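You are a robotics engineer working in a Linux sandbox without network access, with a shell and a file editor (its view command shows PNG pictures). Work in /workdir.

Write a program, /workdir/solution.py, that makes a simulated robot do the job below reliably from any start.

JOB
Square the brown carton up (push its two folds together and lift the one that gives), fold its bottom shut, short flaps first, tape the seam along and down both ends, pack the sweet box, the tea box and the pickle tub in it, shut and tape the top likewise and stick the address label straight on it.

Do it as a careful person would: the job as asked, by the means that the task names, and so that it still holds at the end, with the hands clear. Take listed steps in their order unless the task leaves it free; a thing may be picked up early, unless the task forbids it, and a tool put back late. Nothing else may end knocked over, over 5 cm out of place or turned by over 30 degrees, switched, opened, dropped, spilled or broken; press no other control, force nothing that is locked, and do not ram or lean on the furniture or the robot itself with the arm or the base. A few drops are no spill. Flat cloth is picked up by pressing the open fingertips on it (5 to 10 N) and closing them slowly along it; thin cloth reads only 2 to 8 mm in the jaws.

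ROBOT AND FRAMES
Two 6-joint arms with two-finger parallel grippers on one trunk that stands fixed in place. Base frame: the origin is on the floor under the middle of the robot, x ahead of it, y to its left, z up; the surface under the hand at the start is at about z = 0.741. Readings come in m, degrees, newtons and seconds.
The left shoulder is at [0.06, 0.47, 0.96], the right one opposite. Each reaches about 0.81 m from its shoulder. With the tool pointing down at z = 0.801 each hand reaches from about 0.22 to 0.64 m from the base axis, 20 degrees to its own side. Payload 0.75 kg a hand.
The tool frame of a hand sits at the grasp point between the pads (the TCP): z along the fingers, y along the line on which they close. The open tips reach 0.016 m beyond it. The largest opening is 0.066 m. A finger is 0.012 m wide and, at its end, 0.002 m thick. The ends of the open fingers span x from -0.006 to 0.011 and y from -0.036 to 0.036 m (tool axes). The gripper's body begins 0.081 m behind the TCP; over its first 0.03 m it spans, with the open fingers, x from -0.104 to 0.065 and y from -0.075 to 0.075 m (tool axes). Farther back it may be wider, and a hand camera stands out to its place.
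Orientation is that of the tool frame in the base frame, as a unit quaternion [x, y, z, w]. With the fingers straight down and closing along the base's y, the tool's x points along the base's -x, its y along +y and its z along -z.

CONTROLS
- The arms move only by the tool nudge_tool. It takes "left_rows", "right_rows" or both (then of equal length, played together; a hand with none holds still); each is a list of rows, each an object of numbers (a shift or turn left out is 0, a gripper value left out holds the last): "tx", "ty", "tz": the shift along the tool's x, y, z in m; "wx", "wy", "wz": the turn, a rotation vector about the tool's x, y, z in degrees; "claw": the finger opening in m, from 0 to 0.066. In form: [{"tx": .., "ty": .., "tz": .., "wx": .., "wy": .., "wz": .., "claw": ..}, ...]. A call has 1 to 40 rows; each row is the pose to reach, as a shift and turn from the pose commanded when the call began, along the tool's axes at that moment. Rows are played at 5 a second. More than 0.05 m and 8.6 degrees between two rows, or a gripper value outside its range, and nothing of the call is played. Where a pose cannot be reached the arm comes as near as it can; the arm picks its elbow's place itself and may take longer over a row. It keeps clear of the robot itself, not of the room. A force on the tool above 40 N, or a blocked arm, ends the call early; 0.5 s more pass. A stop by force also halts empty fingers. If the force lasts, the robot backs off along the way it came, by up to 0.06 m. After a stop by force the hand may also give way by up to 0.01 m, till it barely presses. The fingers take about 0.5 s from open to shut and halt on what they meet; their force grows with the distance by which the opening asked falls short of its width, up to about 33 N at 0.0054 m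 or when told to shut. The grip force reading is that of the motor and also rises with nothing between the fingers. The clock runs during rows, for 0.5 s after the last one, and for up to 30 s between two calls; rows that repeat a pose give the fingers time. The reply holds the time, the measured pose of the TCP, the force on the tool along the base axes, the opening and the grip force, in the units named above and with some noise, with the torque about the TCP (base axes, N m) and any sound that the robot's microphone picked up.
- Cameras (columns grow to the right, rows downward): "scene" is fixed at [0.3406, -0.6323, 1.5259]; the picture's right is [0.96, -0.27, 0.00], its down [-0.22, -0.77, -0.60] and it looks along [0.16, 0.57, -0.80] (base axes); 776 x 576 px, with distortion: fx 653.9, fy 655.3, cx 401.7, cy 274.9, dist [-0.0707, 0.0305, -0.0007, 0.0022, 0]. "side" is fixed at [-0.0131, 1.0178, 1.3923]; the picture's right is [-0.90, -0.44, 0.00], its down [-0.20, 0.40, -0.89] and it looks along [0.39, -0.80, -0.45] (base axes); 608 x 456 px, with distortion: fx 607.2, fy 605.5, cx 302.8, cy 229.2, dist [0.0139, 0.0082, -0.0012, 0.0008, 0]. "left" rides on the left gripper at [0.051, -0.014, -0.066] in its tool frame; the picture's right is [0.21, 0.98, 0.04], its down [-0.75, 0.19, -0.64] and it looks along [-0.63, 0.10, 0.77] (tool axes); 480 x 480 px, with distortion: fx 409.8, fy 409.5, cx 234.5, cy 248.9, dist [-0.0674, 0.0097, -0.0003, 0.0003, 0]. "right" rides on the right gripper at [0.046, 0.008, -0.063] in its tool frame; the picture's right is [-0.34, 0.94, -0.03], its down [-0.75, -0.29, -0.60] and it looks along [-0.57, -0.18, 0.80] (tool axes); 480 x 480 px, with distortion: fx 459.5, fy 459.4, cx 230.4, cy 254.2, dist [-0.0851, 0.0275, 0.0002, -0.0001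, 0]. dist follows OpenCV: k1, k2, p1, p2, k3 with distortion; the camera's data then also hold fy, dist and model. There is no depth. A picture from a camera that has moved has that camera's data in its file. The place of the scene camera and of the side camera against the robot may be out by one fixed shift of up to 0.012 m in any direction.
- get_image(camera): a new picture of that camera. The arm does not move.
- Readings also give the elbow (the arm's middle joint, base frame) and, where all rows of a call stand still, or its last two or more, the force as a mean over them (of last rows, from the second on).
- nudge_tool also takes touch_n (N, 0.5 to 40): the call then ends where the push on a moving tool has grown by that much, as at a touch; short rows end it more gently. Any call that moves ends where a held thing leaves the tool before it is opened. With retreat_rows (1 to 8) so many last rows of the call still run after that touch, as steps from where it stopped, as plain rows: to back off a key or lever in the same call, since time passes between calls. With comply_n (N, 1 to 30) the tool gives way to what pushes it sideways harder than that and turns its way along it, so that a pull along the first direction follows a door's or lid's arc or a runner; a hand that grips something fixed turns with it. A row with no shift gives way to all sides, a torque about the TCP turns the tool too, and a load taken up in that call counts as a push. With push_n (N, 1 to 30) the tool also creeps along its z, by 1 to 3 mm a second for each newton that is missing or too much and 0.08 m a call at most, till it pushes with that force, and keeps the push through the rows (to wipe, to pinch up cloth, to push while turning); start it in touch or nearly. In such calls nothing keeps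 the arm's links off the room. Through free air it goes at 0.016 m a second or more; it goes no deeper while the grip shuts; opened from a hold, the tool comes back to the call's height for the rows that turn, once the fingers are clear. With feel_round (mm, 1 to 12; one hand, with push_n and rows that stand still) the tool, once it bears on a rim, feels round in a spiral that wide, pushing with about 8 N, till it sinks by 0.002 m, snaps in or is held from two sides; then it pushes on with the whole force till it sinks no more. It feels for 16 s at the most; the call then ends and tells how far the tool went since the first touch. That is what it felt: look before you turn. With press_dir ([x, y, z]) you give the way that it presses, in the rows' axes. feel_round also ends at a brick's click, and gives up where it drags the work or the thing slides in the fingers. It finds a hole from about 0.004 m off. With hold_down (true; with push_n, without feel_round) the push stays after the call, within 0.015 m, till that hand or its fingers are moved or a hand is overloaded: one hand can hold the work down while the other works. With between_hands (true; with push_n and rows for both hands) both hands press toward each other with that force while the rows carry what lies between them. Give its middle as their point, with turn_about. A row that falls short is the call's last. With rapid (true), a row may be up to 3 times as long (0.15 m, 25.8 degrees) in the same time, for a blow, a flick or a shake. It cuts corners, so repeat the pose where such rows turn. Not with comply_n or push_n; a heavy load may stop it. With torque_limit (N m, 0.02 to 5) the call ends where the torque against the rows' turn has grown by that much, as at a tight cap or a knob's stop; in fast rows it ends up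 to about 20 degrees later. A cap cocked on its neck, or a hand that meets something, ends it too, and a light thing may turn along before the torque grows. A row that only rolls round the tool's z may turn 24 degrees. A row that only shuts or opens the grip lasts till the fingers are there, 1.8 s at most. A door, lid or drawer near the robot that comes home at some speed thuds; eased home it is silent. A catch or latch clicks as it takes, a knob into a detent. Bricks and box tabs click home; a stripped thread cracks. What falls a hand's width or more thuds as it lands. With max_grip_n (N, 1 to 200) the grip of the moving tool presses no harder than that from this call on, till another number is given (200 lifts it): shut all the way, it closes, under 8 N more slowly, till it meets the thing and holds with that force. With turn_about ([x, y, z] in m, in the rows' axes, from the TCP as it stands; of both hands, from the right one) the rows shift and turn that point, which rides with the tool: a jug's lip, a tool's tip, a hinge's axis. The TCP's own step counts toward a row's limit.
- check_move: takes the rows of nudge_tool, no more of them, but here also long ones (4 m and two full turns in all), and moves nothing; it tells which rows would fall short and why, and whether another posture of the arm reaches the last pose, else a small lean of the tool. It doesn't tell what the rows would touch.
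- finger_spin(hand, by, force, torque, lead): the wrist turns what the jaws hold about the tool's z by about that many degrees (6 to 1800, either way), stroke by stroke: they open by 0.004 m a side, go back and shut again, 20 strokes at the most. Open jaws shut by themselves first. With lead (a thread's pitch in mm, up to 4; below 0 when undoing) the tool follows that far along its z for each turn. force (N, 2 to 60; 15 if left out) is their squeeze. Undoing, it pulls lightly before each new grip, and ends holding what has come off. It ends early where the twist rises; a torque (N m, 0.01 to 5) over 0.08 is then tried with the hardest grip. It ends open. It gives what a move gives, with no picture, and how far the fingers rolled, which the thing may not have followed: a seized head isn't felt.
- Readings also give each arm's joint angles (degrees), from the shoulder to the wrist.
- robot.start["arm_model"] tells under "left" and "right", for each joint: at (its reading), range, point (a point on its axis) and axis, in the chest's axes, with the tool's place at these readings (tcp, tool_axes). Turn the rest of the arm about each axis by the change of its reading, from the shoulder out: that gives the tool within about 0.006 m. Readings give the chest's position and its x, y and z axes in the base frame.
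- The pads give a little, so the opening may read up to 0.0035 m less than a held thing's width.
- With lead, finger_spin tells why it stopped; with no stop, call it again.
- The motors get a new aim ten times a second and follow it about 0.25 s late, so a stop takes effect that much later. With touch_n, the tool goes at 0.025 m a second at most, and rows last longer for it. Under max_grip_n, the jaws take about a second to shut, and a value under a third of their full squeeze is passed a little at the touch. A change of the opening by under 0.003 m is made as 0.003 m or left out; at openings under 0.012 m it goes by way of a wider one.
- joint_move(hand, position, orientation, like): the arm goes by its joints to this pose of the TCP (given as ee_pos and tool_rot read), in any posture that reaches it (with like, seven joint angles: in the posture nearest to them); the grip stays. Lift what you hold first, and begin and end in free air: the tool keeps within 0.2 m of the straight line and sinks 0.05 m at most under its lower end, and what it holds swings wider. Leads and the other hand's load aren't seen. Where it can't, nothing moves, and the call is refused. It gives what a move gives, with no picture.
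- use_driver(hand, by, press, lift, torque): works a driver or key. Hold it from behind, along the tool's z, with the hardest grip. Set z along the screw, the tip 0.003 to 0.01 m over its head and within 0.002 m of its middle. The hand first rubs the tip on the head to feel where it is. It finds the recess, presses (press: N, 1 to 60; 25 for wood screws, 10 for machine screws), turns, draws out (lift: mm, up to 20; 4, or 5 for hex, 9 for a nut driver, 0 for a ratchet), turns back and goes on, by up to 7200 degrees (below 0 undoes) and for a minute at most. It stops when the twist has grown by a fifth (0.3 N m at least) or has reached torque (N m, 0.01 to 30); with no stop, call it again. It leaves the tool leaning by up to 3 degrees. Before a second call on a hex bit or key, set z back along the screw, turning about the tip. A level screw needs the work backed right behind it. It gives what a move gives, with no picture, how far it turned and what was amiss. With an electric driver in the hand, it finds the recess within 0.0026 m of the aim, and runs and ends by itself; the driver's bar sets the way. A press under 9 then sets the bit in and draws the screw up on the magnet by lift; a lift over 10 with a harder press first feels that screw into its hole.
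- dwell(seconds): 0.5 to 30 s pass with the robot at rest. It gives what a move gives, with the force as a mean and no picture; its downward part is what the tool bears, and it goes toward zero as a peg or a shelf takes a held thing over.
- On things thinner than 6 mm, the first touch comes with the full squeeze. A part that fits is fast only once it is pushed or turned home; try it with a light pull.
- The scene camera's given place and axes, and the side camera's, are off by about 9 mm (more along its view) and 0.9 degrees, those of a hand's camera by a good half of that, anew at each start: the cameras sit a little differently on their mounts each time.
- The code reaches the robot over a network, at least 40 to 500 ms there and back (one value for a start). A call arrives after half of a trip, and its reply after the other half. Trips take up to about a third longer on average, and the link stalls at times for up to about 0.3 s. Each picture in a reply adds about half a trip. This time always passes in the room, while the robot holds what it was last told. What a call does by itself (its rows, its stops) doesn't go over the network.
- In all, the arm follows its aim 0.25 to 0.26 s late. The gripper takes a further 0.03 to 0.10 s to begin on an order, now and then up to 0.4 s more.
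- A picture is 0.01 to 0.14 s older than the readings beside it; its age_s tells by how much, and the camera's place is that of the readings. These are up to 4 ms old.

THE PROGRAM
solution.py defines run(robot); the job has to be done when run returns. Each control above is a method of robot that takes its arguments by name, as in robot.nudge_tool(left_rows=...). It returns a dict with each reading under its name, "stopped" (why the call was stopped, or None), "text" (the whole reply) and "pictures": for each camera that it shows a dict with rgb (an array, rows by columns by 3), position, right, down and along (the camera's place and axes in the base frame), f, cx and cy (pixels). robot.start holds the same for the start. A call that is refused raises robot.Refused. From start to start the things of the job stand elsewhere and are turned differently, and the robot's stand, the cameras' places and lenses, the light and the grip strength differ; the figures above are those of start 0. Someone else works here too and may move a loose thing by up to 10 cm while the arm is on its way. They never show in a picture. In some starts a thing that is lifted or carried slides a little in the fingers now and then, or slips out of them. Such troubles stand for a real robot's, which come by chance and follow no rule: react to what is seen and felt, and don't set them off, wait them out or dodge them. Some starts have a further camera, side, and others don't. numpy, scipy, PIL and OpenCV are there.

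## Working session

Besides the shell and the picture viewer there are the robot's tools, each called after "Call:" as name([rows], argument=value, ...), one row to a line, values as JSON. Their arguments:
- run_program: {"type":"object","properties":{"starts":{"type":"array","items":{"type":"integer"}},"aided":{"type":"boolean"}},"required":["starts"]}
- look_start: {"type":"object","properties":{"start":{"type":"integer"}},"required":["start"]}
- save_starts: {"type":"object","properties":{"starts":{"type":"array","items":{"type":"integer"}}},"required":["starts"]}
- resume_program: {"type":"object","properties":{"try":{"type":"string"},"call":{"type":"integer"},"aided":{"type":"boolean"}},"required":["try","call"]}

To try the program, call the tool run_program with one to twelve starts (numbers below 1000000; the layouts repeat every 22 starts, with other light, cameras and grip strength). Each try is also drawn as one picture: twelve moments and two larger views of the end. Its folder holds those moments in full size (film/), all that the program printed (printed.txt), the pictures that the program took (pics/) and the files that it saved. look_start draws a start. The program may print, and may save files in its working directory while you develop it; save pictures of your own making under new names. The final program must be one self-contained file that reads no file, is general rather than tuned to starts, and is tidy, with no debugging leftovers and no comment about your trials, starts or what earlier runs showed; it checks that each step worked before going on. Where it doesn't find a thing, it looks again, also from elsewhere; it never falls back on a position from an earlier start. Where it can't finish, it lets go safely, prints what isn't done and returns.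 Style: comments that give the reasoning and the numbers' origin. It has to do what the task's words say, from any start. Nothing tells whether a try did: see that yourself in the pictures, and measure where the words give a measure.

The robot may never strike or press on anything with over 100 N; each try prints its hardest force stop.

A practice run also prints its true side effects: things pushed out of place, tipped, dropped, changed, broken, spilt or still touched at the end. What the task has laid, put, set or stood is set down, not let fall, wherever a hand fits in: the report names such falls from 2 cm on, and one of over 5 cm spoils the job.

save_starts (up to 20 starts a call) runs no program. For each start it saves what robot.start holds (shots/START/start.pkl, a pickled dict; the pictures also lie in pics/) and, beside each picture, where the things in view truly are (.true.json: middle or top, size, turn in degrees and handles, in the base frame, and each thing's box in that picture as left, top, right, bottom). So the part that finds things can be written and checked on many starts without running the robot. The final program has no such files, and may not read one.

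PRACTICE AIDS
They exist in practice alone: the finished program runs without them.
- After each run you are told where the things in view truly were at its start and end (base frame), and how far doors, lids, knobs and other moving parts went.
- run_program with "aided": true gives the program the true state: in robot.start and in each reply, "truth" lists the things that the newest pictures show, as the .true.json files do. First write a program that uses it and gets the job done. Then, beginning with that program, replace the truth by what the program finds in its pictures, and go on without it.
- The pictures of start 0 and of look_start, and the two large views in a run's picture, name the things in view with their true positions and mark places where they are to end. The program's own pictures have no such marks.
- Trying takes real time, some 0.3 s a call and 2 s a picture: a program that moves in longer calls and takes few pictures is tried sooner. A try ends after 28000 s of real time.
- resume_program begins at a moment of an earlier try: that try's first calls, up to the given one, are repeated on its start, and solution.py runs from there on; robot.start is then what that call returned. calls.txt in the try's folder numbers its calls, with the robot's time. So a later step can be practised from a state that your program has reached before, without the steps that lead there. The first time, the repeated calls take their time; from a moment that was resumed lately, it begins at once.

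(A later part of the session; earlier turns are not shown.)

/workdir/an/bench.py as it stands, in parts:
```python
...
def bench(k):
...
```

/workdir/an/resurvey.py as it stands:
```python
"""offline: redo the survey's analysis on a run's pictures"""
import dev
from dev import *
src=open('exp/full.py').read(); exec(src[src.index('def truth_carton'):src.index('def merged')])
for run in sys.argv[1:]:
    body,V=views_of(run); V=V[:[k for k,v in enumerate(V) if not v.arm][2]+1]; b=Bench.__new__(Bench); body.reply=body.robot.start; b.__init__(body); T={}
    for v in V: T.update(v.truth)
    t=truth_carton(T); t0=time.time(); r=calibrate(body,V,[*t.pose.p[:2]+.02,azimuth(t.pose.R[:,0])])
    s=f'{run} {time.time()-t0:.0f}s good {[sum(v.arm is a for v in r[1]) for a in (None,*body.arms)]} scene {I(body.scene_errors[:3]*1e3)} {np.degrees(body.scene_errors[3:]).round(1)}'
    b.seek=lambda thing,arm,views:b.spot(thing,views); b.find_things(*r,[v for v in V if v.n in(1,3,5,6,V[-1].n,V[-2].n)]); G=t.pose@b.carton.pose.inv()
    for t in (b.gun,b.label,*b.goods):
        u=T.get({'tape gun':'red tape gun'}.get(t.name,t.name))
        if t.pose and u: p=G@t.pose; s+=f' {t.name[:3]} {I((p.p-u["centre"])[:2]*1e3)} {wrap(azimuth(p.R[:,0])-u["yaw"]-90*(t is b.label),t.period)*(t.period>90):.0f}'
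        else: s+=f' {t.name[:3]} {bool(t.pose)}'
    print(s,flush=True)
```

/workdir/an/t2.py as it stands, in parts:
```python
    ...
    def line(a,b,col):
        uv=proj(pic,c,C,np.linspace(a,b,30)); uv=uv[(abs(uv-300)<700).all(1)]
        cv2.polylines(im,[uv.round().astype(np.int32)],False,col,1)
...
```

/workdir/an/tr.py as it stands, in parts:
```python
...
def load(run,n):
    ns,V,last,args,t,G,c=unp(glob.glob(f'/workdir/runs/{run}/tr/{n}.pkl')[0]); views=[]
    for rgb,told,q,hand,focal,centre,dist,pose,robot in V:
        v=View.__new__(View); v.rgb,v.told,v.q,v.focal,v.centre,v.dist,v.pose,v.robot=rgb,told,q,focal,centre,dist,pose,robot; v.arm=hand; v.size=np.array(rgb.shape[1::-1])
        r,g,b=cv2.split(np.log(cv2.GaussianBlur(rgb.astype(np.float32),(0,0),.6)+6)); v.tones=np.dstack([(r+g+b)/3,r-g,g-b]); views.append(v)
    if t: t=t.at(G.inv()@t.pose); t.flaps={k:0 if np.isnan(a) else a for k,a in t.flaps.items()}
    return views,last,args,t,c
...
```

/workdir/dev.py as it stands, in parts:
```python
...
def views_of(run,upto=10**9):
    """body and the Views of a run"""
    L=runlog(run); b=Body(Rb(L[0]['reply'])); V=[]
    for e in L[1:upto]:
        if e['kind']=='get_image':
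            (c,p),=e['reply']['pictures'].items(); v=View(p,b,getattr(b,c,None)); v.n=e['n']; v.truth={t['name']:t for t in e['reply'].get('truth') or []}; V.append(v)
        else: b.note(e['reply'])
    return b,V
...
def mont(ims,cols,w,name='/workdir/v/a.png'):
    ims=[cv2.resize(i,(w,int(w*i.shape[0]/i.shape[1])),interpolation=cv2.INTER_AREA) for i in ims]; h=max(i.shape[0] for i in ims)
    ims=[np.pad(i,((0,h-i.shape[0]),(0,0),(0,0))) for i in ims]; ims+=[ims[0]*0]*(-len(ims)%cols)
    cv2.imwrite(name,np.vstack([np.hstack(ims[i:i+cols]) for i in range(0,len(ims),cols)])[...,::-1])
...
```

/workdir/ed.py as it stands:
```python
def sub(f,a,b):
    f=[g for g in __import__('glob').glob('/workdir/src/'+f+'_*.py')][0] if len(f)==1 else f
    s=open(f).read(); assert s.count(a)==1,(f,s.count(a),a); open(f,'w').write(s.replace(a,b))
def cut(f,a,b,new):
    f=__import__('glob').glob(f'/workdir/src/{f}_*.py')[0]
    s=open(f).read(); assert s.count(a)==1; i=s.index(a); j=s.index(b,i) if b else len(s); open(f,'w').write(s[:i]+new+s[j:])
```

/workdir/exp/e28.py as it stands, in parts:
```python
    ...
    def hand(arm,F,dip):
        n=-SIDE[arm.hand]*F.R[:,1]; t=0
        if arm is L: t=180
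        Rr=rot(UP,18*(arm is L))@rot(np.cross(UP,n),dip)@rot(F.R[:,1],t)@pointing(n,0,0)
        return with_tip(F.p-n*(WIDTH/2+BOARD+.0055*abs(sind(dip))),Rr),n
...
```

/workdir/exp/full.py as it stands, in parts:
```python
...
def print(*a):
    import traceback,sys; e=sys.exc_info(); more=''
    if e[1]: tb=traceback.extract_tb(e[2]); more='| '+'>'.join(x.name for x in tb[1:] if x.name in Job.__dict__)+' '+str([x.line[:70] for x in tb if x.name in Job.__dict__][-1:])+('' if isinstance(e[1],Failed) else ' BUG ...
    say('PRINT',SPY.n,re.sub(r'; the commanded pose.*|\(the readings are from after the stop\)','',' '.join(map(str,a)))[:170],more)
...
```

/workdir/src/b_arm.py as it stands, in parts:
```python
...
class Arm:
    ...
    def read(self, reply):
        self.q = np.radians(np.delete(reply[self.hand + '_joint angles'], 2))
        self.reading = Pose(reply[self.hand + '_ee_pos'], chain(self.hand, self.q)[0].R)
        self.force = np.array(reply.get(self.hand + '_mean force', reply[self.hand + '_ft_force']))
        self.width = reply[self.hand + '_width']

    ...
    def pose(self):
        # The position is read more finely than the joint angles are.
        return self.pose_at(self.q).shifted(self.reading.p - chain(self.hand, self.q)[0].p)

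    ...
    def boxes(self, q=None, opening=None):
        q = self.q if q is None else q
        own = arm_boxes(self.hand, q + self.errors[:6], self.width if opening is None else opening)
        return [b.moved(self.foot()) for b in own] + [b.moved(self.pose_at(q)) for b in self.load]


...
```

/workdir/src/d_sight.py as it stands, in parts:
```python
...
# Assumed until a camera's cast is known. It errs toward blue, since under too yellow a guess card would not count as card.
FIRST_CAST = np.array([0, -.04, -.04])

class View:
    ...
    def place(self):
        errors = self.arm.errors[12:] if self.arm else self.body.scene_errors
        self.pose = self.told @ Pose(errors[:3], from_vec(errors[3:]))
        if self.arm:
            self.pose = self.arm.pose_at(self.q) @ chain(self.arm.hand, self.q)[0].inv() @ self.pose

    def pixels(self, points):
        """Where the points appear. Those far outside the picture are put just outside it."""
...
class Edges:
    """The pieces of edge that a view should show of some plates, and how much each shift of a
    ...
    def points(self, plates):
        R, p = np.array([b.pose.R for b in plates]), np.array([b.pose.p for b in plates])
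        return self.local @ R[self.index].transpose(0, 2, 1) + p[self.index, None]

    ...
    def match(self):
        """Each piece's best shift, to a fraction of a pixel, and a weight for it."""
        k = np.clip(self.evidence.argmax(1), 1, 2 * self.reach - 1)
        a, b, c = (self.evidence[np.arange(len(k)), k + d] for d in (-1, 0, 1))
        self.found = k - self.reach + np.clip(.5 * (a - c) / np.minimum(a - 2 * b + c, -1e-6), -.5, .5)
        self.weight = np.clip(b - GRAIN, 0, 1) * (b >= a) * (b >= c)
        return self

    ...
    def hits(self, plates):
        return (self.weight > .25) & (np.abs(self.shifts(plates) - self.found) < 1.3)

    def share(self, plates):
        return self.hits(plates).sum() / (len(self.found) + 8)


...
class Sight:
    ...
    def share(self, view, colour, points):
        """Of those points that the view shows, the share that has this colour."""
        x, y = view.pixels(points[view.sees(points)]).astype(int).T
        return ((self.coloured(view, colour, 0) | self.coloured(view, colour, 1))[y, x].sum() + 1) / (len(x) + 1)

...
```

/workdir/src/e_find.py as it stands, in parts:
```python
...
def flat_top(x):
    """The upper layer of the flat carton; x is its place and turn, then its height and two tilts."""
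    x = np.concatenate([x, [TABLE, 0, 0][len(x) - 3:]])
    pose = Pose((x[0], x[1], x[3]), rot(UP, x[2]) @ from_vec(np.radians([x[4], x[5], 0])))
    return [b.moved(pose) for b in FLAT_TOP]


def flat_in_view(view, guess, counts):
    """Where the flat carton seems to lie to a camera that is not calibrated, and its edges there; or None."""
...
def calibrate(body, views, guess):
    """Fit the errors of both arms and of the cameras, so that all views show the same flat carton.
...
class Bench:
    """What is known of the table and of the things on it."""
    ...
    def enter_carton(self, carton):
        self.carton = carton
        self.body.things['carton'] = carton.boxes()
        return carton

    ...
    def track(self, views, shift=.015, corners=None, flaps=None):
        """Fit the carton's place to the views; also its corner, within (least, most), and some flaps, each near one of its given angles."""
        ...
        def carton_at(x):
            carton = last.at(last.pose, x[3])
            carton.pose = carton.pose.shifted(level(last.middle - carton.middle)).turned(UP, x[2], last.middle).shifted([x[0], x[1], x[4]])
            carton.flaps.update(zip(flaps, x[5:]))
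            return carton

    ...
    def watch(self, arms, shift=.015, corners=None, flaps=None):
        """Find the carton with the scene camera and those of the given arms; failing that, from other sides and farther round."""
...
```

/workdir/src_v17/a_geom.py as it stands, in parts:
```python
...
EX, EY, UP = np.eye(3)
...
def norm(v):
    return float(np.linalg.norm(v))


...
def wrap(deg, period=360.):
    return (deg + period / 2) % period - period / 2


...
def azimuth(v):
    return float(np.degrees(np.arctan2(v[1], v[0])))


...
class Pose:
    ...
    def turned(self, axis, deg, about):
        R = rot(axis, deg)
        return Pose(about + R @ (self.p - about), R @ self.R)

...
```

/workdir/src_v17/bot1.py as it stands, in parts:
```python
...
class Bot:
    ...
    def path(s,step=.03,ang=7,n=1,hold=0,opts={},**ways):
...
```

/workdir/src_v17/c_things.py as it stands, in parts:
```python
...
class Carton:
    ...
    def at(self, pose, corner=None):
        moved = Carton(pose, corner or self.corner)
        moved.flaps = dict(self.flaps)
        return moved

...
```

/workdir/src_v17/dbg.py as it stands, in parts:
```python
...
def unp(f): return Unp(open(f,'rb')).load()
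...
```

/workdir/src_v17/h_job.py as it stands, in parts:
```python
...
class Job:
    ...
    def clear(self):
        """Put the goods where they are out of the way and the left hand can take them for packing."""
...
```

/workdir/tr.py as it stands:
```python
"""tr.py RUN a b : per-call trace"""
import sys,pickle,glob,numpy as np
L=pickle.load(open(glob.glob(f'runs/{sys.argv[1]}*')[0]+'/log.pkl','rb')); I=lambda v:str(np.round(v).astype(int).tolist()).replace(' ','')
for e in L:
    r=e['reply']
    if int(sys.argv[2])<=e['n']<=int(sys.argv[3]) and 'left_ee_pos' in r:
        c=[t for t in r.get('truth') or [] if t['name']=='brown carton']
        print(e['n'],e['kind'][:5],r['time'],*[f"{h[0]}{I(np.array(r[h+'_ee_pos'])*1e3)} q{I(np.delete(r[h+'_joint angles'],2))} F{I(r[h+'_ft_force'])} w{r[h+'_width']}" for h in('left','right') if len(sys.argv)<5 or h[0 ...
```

```bash
cd /workdir && cat > an/retrack.py <<'EOF'
"""redo the tracker calls of runs with/without the cast"""
import dev
from dev import *
exec(open('an/tr.py').read().split('def draw')[0].split('from dev import *')[1])
class B: things={}
SH=[]; _p=dev.polish
def pol(*a,**k):
    r=_p(*a,**k); SH.append(r[1]); return r
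dev.polish=pol
for run in sys.argv[1:]:
    J=unp(f'runs/{run}/ck_s2.pkl')[2]; casts={(k.hand if k else None):v for k,v in (getattr(J.body,'casts',None) or J.bench.sight.casts).items()}
    res={0:[],1:[]}
    for n in sorted(int(os.path.basename(f)[:-4]) for f in glob.glob(f'runs/{run}/tr/*.pkl')):
        views,last,args,t,c=load(run,n)
        if not t or args[0]>.031: continue
        for mode in (0,1):
            body=B(); body.casts=casts if mode else {k:np.zeros(3) for k in ('left','right',None)}
            for v in views: v.body=body
            b=Bench.__new__(Bench); b.body=body; b.carton=last; SH.clear(); c=b.track(views,*args)
            res[mode].append((max(SH),norm((c.middle-t.middle)[:2])*1e3 if c else np.nan,abs(wrap(azimuth(c.pose.R[:,0])-azimuth(t.pose.R[:,0]),180)) if c else np.nan))
    print(run,*[' | share min %.2f med %.2f fails %d err mean %.1f max %.1f yaw max %.1f'%(a[:,0].min(),np.median(a[:,0]),np.isnan(a[:,1]).sum(),np.nanmean(a[:,1]),np.nanmax(a[:,1]),np.nanmax(a[:,2])) for a in map(np.array,res.values())],flush=True)
EOF
(OMP_NUM_THREADS=1 ./py an/retrack.py 086_start204 084_start102 084_start110 081_start74 > /tmp/r1.txt 2>&1 &); OMP_NUM_THREADS=1 ./py an/retrack.py 084_start101 081_start90 081_start52 080_start48 086_start207 080_start55; sleep 15; cat /tmp/r1.txt
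```

```text
084_start101  | share min 0.50 med 0.63 fails 0 err mean 1.6 max 3.1 yaw max 0.9  | share min 0.48 med 0.63 fails 0 err mean 1.6 max 3.1 yaw max 1.0
081_start90  | share min 0.33 med 0.51 fails 1 err mean 1.7 max 3.9 yaw max 1.3  | share min 0.33 med 0.51 fails 1 err mean 1.7 max 3.9 yaw max 1.3
081_start52  | share min 0.41 med 0.52 fails 0 err mean 3.9 max 7.2 yaw max 1.5  | share min 0.42 med 0.52 fails 0 err mean 3.8 max 7.1 yaw max 1.5
080_start48  | share min 0.51 med 0.58 fails 0 err mean 1.5 max 3.5 yaw max 0.7  | share min 0.50 med 0.57 fails 0 err mean 1.5 max 3.5 yaw max 0.7
086_start207  | share min 0.41 med 0.55 fails 0 err mean 2.2 max 4.7 yaw max 1.2  | share min 0.42 med 0.53 fails 0 err mean 2.2 max 4.7 yaw max 1.2
080_start55  | share min 0.34 med 0.56 fails 0 err mean 2.2 max 5.6 yaw max 1.6  | share min 0.34 med 0.54 fails 0 err mean 2.3 max 5.6 yaw max 1.6
086_start204  | share min 0.22 med 0.37 fails 12 err mean 1.0 max 2.9 yaw max 1.3  | share min 0.31 med 0.53 fails 1 err mean 1.0 max 2.9 yaw max 0.7
084_start102  | share min 0.41 med 0.57 fails 0 err mean 1.4 max 2.8 yaw max 0.8  | share min 0.42 med 0.57 fails 0 err mean 1.4 max 2.8 yaw max 0.8
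084_start110  | share min 0.44 med 0.60 fails 0 err mean 1.8 max 3.5 yaw max 0.8  | share min 0.43 med 0.60 fails 0 err mean 1.8 max 3.5 yaw max 0.8
```

```bash
cd /workdir && for d in runs/08[014]_*; do awk -v d=$d '/^--/{step=$0} /^track/{ if ($6<0.40) print d, step, $2,$3,$6}' $d/log.txt; done | grep -v "080_start74\|080_start52" | cut -c6-100; cat > an/hits.py <<'EOF'
import dev
from dev import *
exec(open('an/tr.py').read().split('def draw')[0].split('from dev import *')[1])
class B: things={}
ims=[]
for a in sys.argv[1:]:
    run,n=a.split(':'); J=unp(f'runs/{run}/ck_s2.pkl')[2]; body=B(); body.casts={(k.hand if k else None):v for k,v in (getattr(J.body,'casts',None) or J.bench.sight.casts).items()}
    views,last,args,t,c=load(run,n); pl=(c or last).boxes()
    for v in views:
        v.body=body; e=Edges(v,pl,2).match(); h=e.hits(pl); im=v.rgb.copy(); P=v.pixels(e.points(pl)[:,:2])
        for (a,b),k,w in zip(P,h,e.weight): cv2.line(im,tuple(a.astype(int)),tuple(b.astype(int)),(0,255,0) if k else (255,255,0) if w>.25 else (255,0,0),1)
        print(run,n,v.arm,h.sum(),len(h)); 
        if len(P) and not v.arm: c0=P.reshape(-1,2).mean(0).astype(int); im=im[max(c0[1]-110,0):c0[1]+110,c0[0]-110:c0[0]+110]
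        ims.append(im)
mont(ims,4,400)
EOF
./py an/hits.py 086_start204:882 086_start204:886 086_start204:382
```

```text
080_start47 -- taping the top #701 v3 0.17
080_start55 -- shutting the top #490 v2 0.34
080_start65 -- taping the top #639 v2 0.39
081_start33 -- shutting the top #489 v2 0.34
081_start33 -- taping the top #585 v2 0.37
081_start81 -- shutting the top #466 v2 0.37
081_start82 -- turning the carton over #399 v3 0.38
081_start90 -- shutting the top #461 v2 0.33
084_start105 -- shutting the top #498 v2 0.39
084_start119 -- taping the bottom #307 v2 0.38
086_start204 882 right 18 61
086_start204 882 None 0 0
086_start204 886 right 35 86
086_start204 886 None 0 0
086_start204 382 right 29 66
086_start204 382 None 0 0
```

View /workdir/v/a.png

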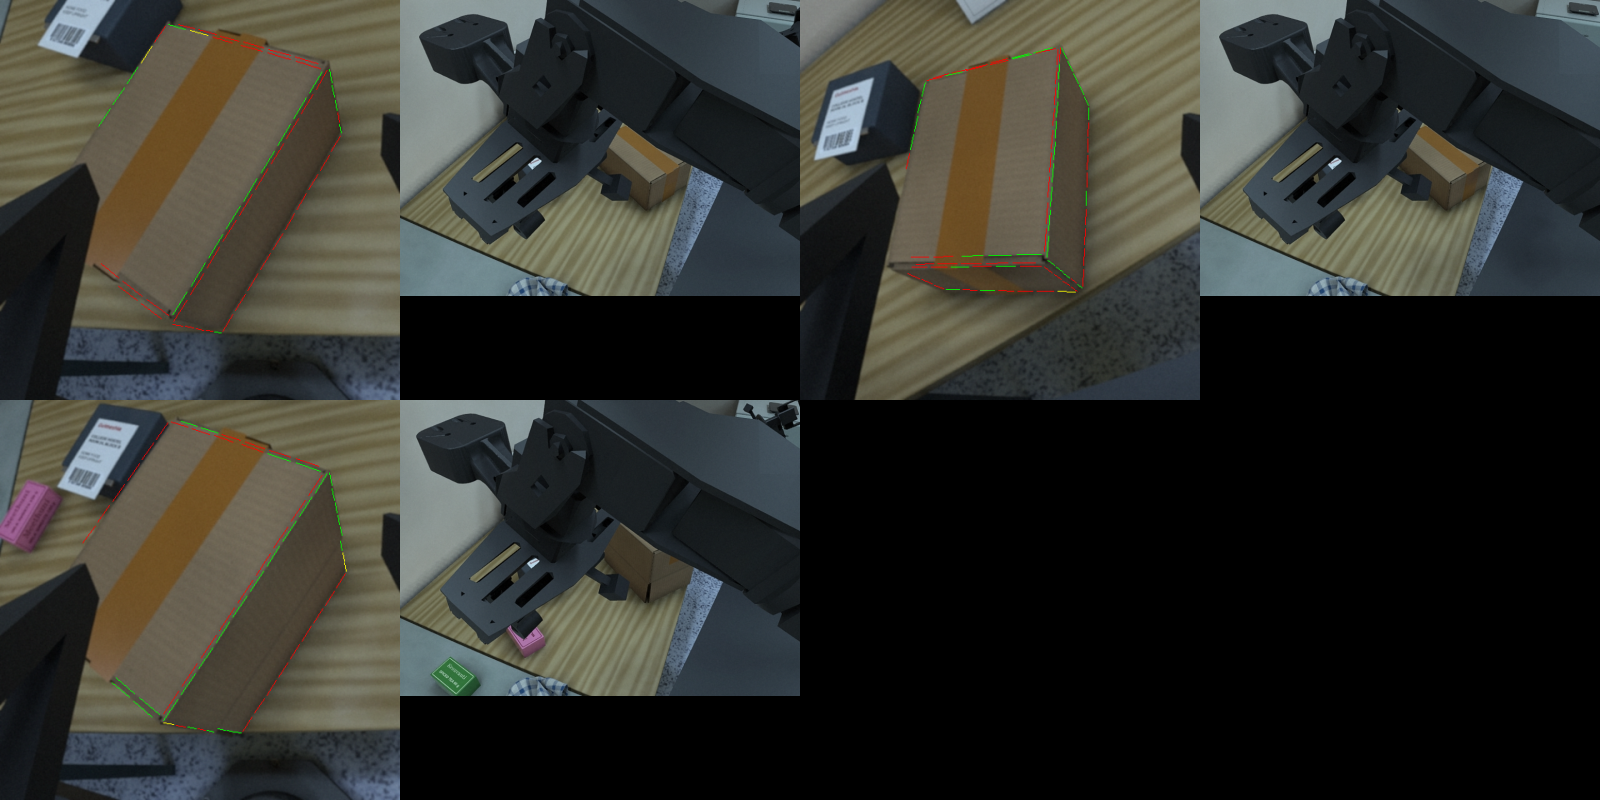

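```bash
cd /workdir && cat > an/null.py <<'EOF'
import dev
from dev import *
exec(open('an/tr.py').read().split('def draw')[0].split('from dev import *')[1])
class B: things={}
SH=[]; _p=dev.polish
def pol(*a,**k):
    r=_p(*a,**k); SH.append(r[1]); return r
dev.polish=pol
rng=np.random.default_rng(0)
for run in sys.argv[1:]:
    J=unp(f'runs/{run}/ck_s2.pkl')[2]; body=B(); body.casts={(k.hand if k else None):v for k,v in (getattr(J.body,'casts',None) or J.bench.sight.casts).items()}
    out=[]
    for n in sorted(int(os.path.basename(f)[:-4]) for f in glob.glob(f'runs/{run}/tr/*.pkl'))[4:22]:
        views,last,args,t,c=load(run,n)
        for v in views: v.body=body
        b=Bench.__new__(Bench); b.body=body; b.carton=last.at(last.pose.turned(UP,rng.choice([-45,45]),last.middle)); SH.clear(); b.track(views,.11,*args[1:]); out.append(max(SH))
    print(run,np.sort(out).round(2),flush=True)
EOF
(OMP_NUM_THREADS=1 ./py an/null.py 084_start102 > /tmp/r1.txt 2>&1 &); OMP_NUM_THREADS=1 ./py an/null.py 084_start101; sleep 10; cat /tmp/r1.txt
```

```text
084_start101 [0.14 0.16 0.17 0.18 0.19 0.19 0.2  0.2  0.2  0.21 0.22 0.25 0.27]
084_start102 [0.15 0.15 0.16 0.17 0.18 0.18 0.19 0.2  0.21 0.21 0.22 0.22 0.24]
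```

```bash
cd /workdir && cat > /tmp/e3.py <<'EOF'
from ed import sub
sub('e',"        return self.enter_carton(carton_at(x)) if share > .33 else None","        # The right place finds about half of the edges; a wrong one up to a quarter, by chance.\n        return self.enter_carton(carton_at(x)) if share > .3 else None")
sub('h',"            bench.watch([self.right])\n","            bench.watch([self.right] + [self.left] * self.tacked)\n")
EOF
./py /tmp/e3.py; grep -l "cannot go on" runs/0[6-8]*/log.txt runs/085*/printed.txt | head; for r in 086_start204/ 084_start101/ 080_start48/; do OMP_NUM_THREADS=1 ./py an/resurvey.py $r 2>&1 | tail -1 | cut -c1-250; done
```

```text
runs/077_start86/log.txt
runs/085_start207/printed.txt
TypeError: 'NoneType' object is not subscriptable
TypeError: 'NoneType' object is not subscriptable
TypeError: 'NoneType' object is not subscriptable
```

Call:
save_starts(starts=[120,121,122,123,124,125,126,127,128,129,130,131,132,133,134,135,136,137,138,139])

```text
shots/120: start.pkl, pics/000_scene.true.json, pics/000_right.true.json, pics/000_left.true.json, pics/000_side.true.json
shots/121: start.pkl, pics/000_scene.true.json, pics/000_right.true.json, pics/000_left.true.json, pics/000_side.true.json
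shots/122: start.pkl, pics/000_scene.true.json, pics/000_right.true.json, pics/000_left.true.json, pics/000_side.true.json
shots/123: start.pkl, pics/000_scene.true.json, pics/000_right.true.json, pics/000_left.true.json, pics/000_side.true.json
shots/124: start.pkl, pics/000_scene.true.json, pics/000_right.true.json, pics/000_left.true.json, pics/000_side.true.json
shots/125: start.pkl, pics/000_scene.true.json, pics/000_right.true.json, pics/000_left.true.json, pics/000_side.true.json
shots/126: start.pkl, pics/000_scene.true.json, pics/000_right.true.json, pics/000_left.true.json, pics/000_side.true.json
shots/127: start.pkl, pics/000_scene.true.json, pics/000_right.true.json, pics/000_left.true.json, pics/000_side.true.json
shots/128: start.pkl, pics/000_scene.true.json, pics/000_right.true.json, pics/000_left.true.json, pics/000_side.true.json
shots/129: start.pkl, pics/000_scene.true.json, pics/000_right.true.json, pics/000_left.true.json, pics/000_side.true.json
shots/130: start.pkl, pics/000_scene.true.json, pics/000_right.true.json, pics/000_left.true.json, pics/000_side.true.json
shots/131: start.pkl, pics/000_scene.true.json, pics/000_right.true.json, pics/000_left.true.json, pics/000_side.true.json
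shots/132: start.pkl, pics/000_scene.true.json, pics/000_right.true.json, pics/000_left.true.json, pics/000_side.true.json
shots/133: start.pkl, pics/000_scene.true.json, pics/000_right.true.json, pics/000_left.true.json, pics/000_side.true.json
shots/134: start.pkl, pics/000_scene.true.json, pics/000_right.true.json, pics/000_left.true.json, pics/000_side.true.json
shots/135: start.pkl, pics/000_scene.true.json, pics/000_right.true.json, pics/000_left.true.json, pics/000_side.true.json
shots/136: start.pkl, pics/000_scene.true.json, pics/000_right.true.json, pics/000_left.true.json, pics/000_side.true.json
shots/137: start.pkl, pics/000_scene.true.json, pics/000_right.true.json, pics/000_left.true.json, pics/000_side.true.json
shots/138: start.pkl, pics/000_scene.true.json, pics/000_right.true.json, pics/000_left.true.json, pics/000_side.true.json
shots/139: start.pkl, pics/000_scene.true.json, pics/000_right.true.json, pics/000_left.true.json, pics/000_side.true.json
```

```bash
cd /workdir && sed -i 's/if not v.arm\]\[2\]+1\]/if not v.arm][3]+1]/; s/b.seek=lambda/b.find_room=lambda v:0; b.seek=lambda/' an/resurvey.py; for r in 086_start204/ 084_start101/ 080_start48/; do OMP_NUM_THREADS=1 ./py an/resurvey.py $r 2>&1 | tail -1 | cut -c1-250; done
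```

```text
TypeError: 'NoneType' object is not subscriptable
TypeError: 'NoneType' object is not subscriptable
TypeError: 'NoneType' object is not subscriptable
```

Call:
save_starts(starts=[140,141,142,143,144,145,146,147,148,149,150,151,152,153,154,155,156,157,158,159])

```text
shots/140: start.pkl, pics/000_scene.true.json, pics/000_right.true.json, pics/000_left.true.json, pics/000_side.true.json
shots/141: start.pkl, pics/000_scene.true.json, pics/000_right.true.json, pics/000_left.true.json, pics/000_side.true.json
shots/142: start.pkl, pics/000_scene.true.json, pics/000_right.true.json, pics/000_left.true.json, pics/000_side.true.json
shots/143: start.pkl, pics/000_scene.true.json, pics/000_right.true.json, pics/000_left.true.json, pics/000_side.true.json
shots/144: start.pkl, pics/000_scene.true.json, pics/000_right.true.json, pics/000_left.true.json, pics/000_side.true.json
shots/145: start.pkl, pics/000_scene.true.json, pics/000_right.true.json, pics/000_left.true.json, pics/000_side.true.json
shots/146: start.pkl, pics/000_scene.true.json, pics/000_right.true.json, pics/000_left.true.json, pics/000_side.true.json
shots/147: start.pkl, pics/000_scene.true.json, pics/000_right.true.json, pics/000_left.true.json, pics/000_side.true.json
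shots/148: start.pkl, pics/000_scene.true.json, pics/000_right.true.json, pics/000_left.true.json, pics/000_side.true.json
shots/149: start.pkl, pics/000_scene.true.json, pics/000_right.true.json, pics/000_left.true.json, pics/000_side.true.json
shots/150: start.pkl, pics/000_scene.true.json, pics/000_right.true.json, pics/000_left.true.json, pics/000_side.true.json
shots/151: start.pkl, pics/000_scene.true.json, pics/000_right.true.json, pics/000_left.true.json, pics/000_side.true.json
shots/152: start.pkl, pics/000_scene.true.json, pics/000_right.true.json, pics/000_left.true.json, pics/000_side.true.json
shots/153: start.pkl, pics/000_scene.true.json, pics/000_right.true.json, pics/000_left.true.json, pics/000_side.true.json
shots/154: start.pkl, pics/000_scene.true.json, pics/000_right.true.json, pics/000_left.true.json, pics/000_side.true.json
shots/155: start.pkl, pics/000_scene.true.json, pics/000_right.true.json, pics/000_left.true.json, pics/000_side.true.json
shots/156: start.pkl, pics/000_scene.true.json, pics/000_right.true.json, pics/000_left.true.json, pics/000_side.true.json
shots/157: start.pkl, pics/000_scene.true.json, pics/000_right.true.json, pics/000_left.true.json, pics/000_side.true.json
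shots/158: start.pkl, pics/000_scene.true.json, pics/000_right.true.json, pics/000_left.true.json, pics/000_side.true.json
shots/159: start.pkl, pics/000_scene.true.json, pics/000_right.true.json, pics/000_left.true.json, pics/000_side.true.json
```

Call:
save_starts(starts=[160,161,162,163,164,165,166,167,168,169,170,171,172,173,174,175,176,177,178,179])

```text
shots/160: start.pkl, pics/000_scene.true.json, pics/000_right.true.json, pics/000_left.true.json, pics/000_side.true.json
shots/161: start.pkl, pics/000_scene.true.json, pics/000_right.true.json, pics/000_left.true.json, pics/000_side.true.json
shots/162: start.pkl, pics/000_scene.true.json, pics/000_right.true.json, pics/000_left.true.json, pics/000_side.true.json
shots/163: start.pkl, pics/000_scene.true.json, pics/000_right.true.json, pics/000_left.true.json, pics/000_side.true.json
shots/164: start.pkl, pics/000_scene.true.json, pics/000_right.true.json, pics/000_left.true.json, pics/000_side.true.json
shots/165: start.pkl, pics/000_scene.true.json, pics/000_right.true.json, pics/000_left.true.json, pics/000_side.true.json
shots/166: start.pkl, pics/000_scene.true.json, pics/000_right.true.json, pics/000_left.true.json, pics/000_side.true.json
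shots/167: start.pkl, pics/000_scene.true.json, pics/000_right.true.json, pics/000_left.true.json, pics/000_side.true.json
shots/168: start.pkl, pics/000_scene.true.json, pics/000_right.true.json, pics/000_left.true.json, pics/000_side.true.json
shots/169: start.pkl, pics/000_scene.true.json, pics/000_right.true.json, pics/000_left.true.json, pics/000_side.true.json
shots/170: start.pkl, pics/000_scene.true.json, pics/000_right.true.json, pics/000_left.true.json, pics/000_side.true.json
shots/171: start.pkl, pics/000_scene.true.json, pics/000_right.true.json, pics/000_left.true.json, pics/000_side.true.json
shots/172: start.pkl, pics/000_scene.true.json, pics/000_right.true.json, pics/000_left.true.json, pics/000_side.true.json
shots/173: start.pkl, pics/000_scene.true.json, pics/000_right.true.json, pics/000_left.true.json, pics/000_side.true.json
shots/174: start.pkl, pics/000_scene.true.json, pics/000_right.true.json, pics/000_left.true.json, pics/000_side.true.json
shots/175: start.pkl, pics/000_scene.true.json, pics/000_right.true.json, pics/000_left.true.json, pics/000_side.true.json
shots/176: start.pkl, pics/000_scene.true.json, pics/000_right.true.json, pics/000_left.true.json, pics/000_side.true.json
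shots/177: start.pkl, pics/000_scene.true.json, pics/000_right.true.json, pics/000_left.true.json, pics/000_side.true.json
shots/178: start.pkl, pics/000_scene.true.json, pics/000_right.true.json, pics/000_left.true.json, pics/000_side.true.json
shots/179: start.pkl, pics/000_scene.true.json, pics/000_right.true.json, pics/000_left.true.json, pics/000_side.true.json
```

Call:
save_starts(starts=[180,181,182,183,184,185,186,187,188,189,190,191,192,193,194,195,196,197,198,199])

```text
shots/180: start.pkl, pics/000_scene.true.json, pics/000_right.true.json, pics/000_left.true.json, pics/000_side.true.json
shots/181: start.pkl, pics/000_scene.true.json, pics/000_right.true.json, pics/000_left.true.json, pics/000_side.true.json
shots/182: start.pkl, pics/000_scene.true.json, pics/000_right.true.json, pics/000_left.true.json, pics/000_side.true.json
shots/183: start.pkl, pics/000_scene.true.json, pics/000_right.true.json, pics/000_left.true.json, pics/000_side.true.json
shots/184: start.pkl, pics/000_scene.true.json, pics/000_right.true.json, pics/000_left.true.json, pics/000_side.true.json
shots/185: start.pkl, pics/000_scene.true.json, pics/000_right.true.json, pics/000_left.true.json, pics/000_side.true.json
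shots/186: start.pkl, pics/000_scene.true.json, pics/000_right.true.json, pics/000_left.true.json, pics/000_side.true.json
shots/187: start.pkl, pics/000_scene.true.json, pics/000_right.true.json, pics/000_left.true.json, pics/000_side.true.json
shots/188: start.pkl, pics/000_scene.true.json, pics/000_right.true.json, pics/000_left.true.json, pics/000_side.true.json
shots/189: start.pkl, pics/000_scene.true.json, pics/000_right.true.json, pics/000_left.true.json, pics/000_side.true.json
shots/190: start.pkl, pics/000_scene.true.json, pics/000_right.true.json, pics/000_left.true.json, pics/000_side.true.json
shots/191: start.pkl, pics/000_scene.true.json, pics/000_right.true.json, pics/000_left.true.json, pics/000_side.true.json
shots/192: start.pkl, pics/000_scene.true.json, pics/000_right.true.json, pics/000_left.true.json, pics/000_side.true.json
shots/193: start.pkl, pics/000_scene.true.json, pics/000_right.true.json, pics/000_left.true.json, pics/000_side.true.json
shots/194: start.pkl, pics/000_scene.true.json, pics/000_right.true.json, pics/000_left.true.json, pics/000_side.true.json
shots/195: start.pkl, pics/000_scene.true.json, pics/000_right.true.json, pics/000_left.true.json, pics/000_side.true.json
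shots/196: start.pkl, pics/000_scene.true.json, pics/000_right.true.json, pics/000_left.true.json, pics/000_side.true.json
shots/197: start.pkl, pics/000_scene.true.json, pics/000_right.true.json, pics/000_left.true.json, pics/000_side.true.json
shots/198: start.pkl, pics/000_scene.true.json, pics/000_right.true.json, pics/000_left.true.json, pics/000_side.true.json
shots/199: start.pkl, pics/000_scene.true.json, pics/000_right.true.json, pics/000_left.true.json, pics/000_side.true.json
```

```bash
cd /workdir && OMP_NUM_THREADS=1 ./py an/resurvey.py 084_start101/ 2>&1 | tail -8 | cut -c1-220; cat > an/extreme.py <<'EOF'
import glob,cv2,numpy as np,os
S=sorted(int(os.path.basename(d)) for d in glob.glob('shots/*') if os.path.basename(d).isdigit())+list(range(200,212))
M={}
for n in S:
    row=[]
    for c in ('left','right','scene'):
        f=f'shots/{n}/pics/000_{c}.png' if n<200 else f'runs/085_start{n}/pics/000_{c}.png'
        im=cv2.imread(f)[:,:,::-1].astype(np.float32); L=np.log(cv2.GaussianBlur(im,(0,0),2)+6); l=L.mean(2); m=l>np.percentile(l,50)
        g=im.mean(2); hp=g-cv2.GaussianBlur(g,(0,0),1); d1=np.abs(cv2.GaussianBlur(g,(0,0),.7)-cv2.GaussianBlur(g,(0,0),1.4)); d2=np.abs(cv2.GaussianBlur(g,(0,0),2.8)-cv2.GaussianBlur(g,(0,0),5.6))
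        row.append([l[m].mean(),(L[...,0]-L[...,2])[m].mean(),(L[...,1]-(L[...,0]+L[...,2])/2)[m].mean(),np.log(np.median(np.abs(hp[m]))/g[m].mean()),np.log(np.percentile(d1,99.5)/np.percentile(d2,99.5))])
    M[n]=np.array(row)
D={n:M[n]-np.mean([M[k] for k in S if k%22==n%22],0) for n in S}
for j,name in enumerate(('light','warm','green','noise','sharp')):
    for sel,lab in ((np.min,'low'),(np.max,'high')):
        v={n:sel(D[n][:2,j]) for n in S}; o=sorted(S,key=v.get,reverse=lab=='high')[:7]
        print(name,lab,' '.join(f'{n}:{v[n]:.2f}' for n in o))
EOF
python3 an/extreme.py
```

```text
Traceback (most recent call last):
  File "/workdir/an/resurvey.py", line 9, in <module>
    s=f'{run} {time.time()-t0:.0f}s good {[sum(v.arm is a for v in r[1]) for a in (None,*body.arms)]} scene {I(body.scene_errors[:3]*1e3)} {np.degrees(body.scene_errors[3:]).round(1)}'
                                                                   ~^^^
TypeError: 'NoneType' object is not subscriptable
light low 8:-0.37 185:-0.25 159:-0.22 129:-0.21 123:-0.21 204:-0.20 172:-0.20
light high 153:0.27 128:0.26 55:0.25 40:0.25 181:0.24 29:0.21 4:0.21
warm low 191:-0.37 189:-0.35 26:-0.31 32:-0.27 120:-0.22 204:-0.20 35:-0.19
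warm high 188:0.35 164:0.26 145:0.24 208:0.24 138:0.21 45:0.20 146:0.19
green low 36:-0.16 159:-0.11 50:-0.11 134:-0.11 48:-0.10 52:-0.10 139:-0.10
green high 151:0.12 2:0.12 8:0.11 210:0.10 147:0.10 180:0.09 14:0.09
noise low 184:-0.83 191:-0.81 29:-0.64 145:-0.64 171:-0.61 1:-0.58 210:-0.55
noise high 121:0.87 179:0.75 144:0.67 54:0.60 147:0.59 51:0.58 165:0.56
sharp low 134:-0.51 206:-0.44 151:-0.43 163:-0.41 125:-0.41 56:-0.41 200:-0.35
sharp high 187:0.47 147:0.41 16:0.40 129:0.39 173:0.36 17:0.33 121:0.32
```

```bash
cd /workdir && cat > /tmp/rs.py <<'EOF'
import dev
from dev import *
for run in sys.argv[1:]:
    body,V=views_of(run); V=V[:[k for k,v in enumerate(V) if not v.arm][4]+1]
    J=unp(f'/workdir/runs/{run}ck_s1.pkl')[2]; c=J.bench.carton; g=[*c.pose.p[:2]+.01,azimuth(c.pose.R[:,0])]
    print(run,''.join(v.arm.hand[0] if v.arm else 'S' for v in V))
    for cast in (0,-.04,-.1):
        dev.FIRST_CAST=np.array([0,cast,cast]); body.left.errors=np.zeros(18); body.right.errors=np.zeros(18); body.scene_errors=np.zeros(6)
        for v in V: v.place()
        f=flat_in_view(V[0],[.43,-.16,-90],(6,7,5))
        r=calibrate(body,V,g)
        print('  ',cast,f and f[0].round(2),r and (r[0]*[1e3,1e3,1,1e3]).round(1),r and [sum(v.arm is a for v in r[1]) for a in (None,*body.arms)],r and np.mean([Edges(v,flat_top(r[0]),2).match().share(flat_top(r[0])) for v in r[1]]).round(2),flush=True)
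EOF
(OMP_NUM_THREADS=1 ./py /tmp/rs.py 086_start204/ > /tmp/r1.txt 2>&1 &) ; OMP_NUM_THREADS=1 ./py /tmp/rs.py 084_start101/ 080_start48/ 2>&1 | tail -12; cat /tmp/r1.txt
```

```text
084_start101/ SSlrSrrrrrrrSlllllllS
   0 [  0.48  -0.09 -93.36] [ 500.1 -106.1  -94.1  739.6] [5, 7, 8] 0.74
   -0.04 [  0.48  -0.09 -93.36] [ 500.1 -106.1  -94.1  739.6] [5, 7, 8] 0.74
   -0.1 [  0.48  -0.09 -93.36] [ 500.1 -106.1  -94.1  739.6] [5, 7, 8] 0.74
080_start48/ SSlrSrrrrrrrSlllllllS
   0 [   0.55   -0.14 -122.73] [ 540.2 -130.6 -121.3  743.5] [5, 7, 8] 0.77
   -0.04 [   0.55   -0.14 -122.73] [ 540.2 -130.6 -121.3  743.5] [5, 7, 8] 0.77
   -0.1 [   0.55   -0.14 -122.73] [ 540.2 -130.6 -121.3  743.5] [5, 7, 8] 0.77
086_start204/ SSlrSrrrrrrrSllllllS
   0 [  0.54  -0.14 -72.44] [ 523.9 -159.6  -73.9  743.9] [2, 6, 7] 0.68
   -0.04 [  0.54  -0.13 -72.64] [ 524.2 -159.6  -74.   743.9] [2, 6, 7] 0.68
   -0.1 [  0.54  -0.13 -72.64] [ 524.1 -159.7  -74.   743.7] [2, 6, 7] 0.69
```

```bash
cd /workdir && sed -i 's/FIRST_CAST = np.array(\[0, -.04, -.04\])/FIRST_CAST = np.array([0, -.08, -.08])/' src/d_sight.py && grep -n "FIRST_CAST =" src/d_sight.py && rm -f resume.pkl && sh mk.sh full
```

```text
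10:FIRST_CAST = np.array([0, -.08, -.08])
```

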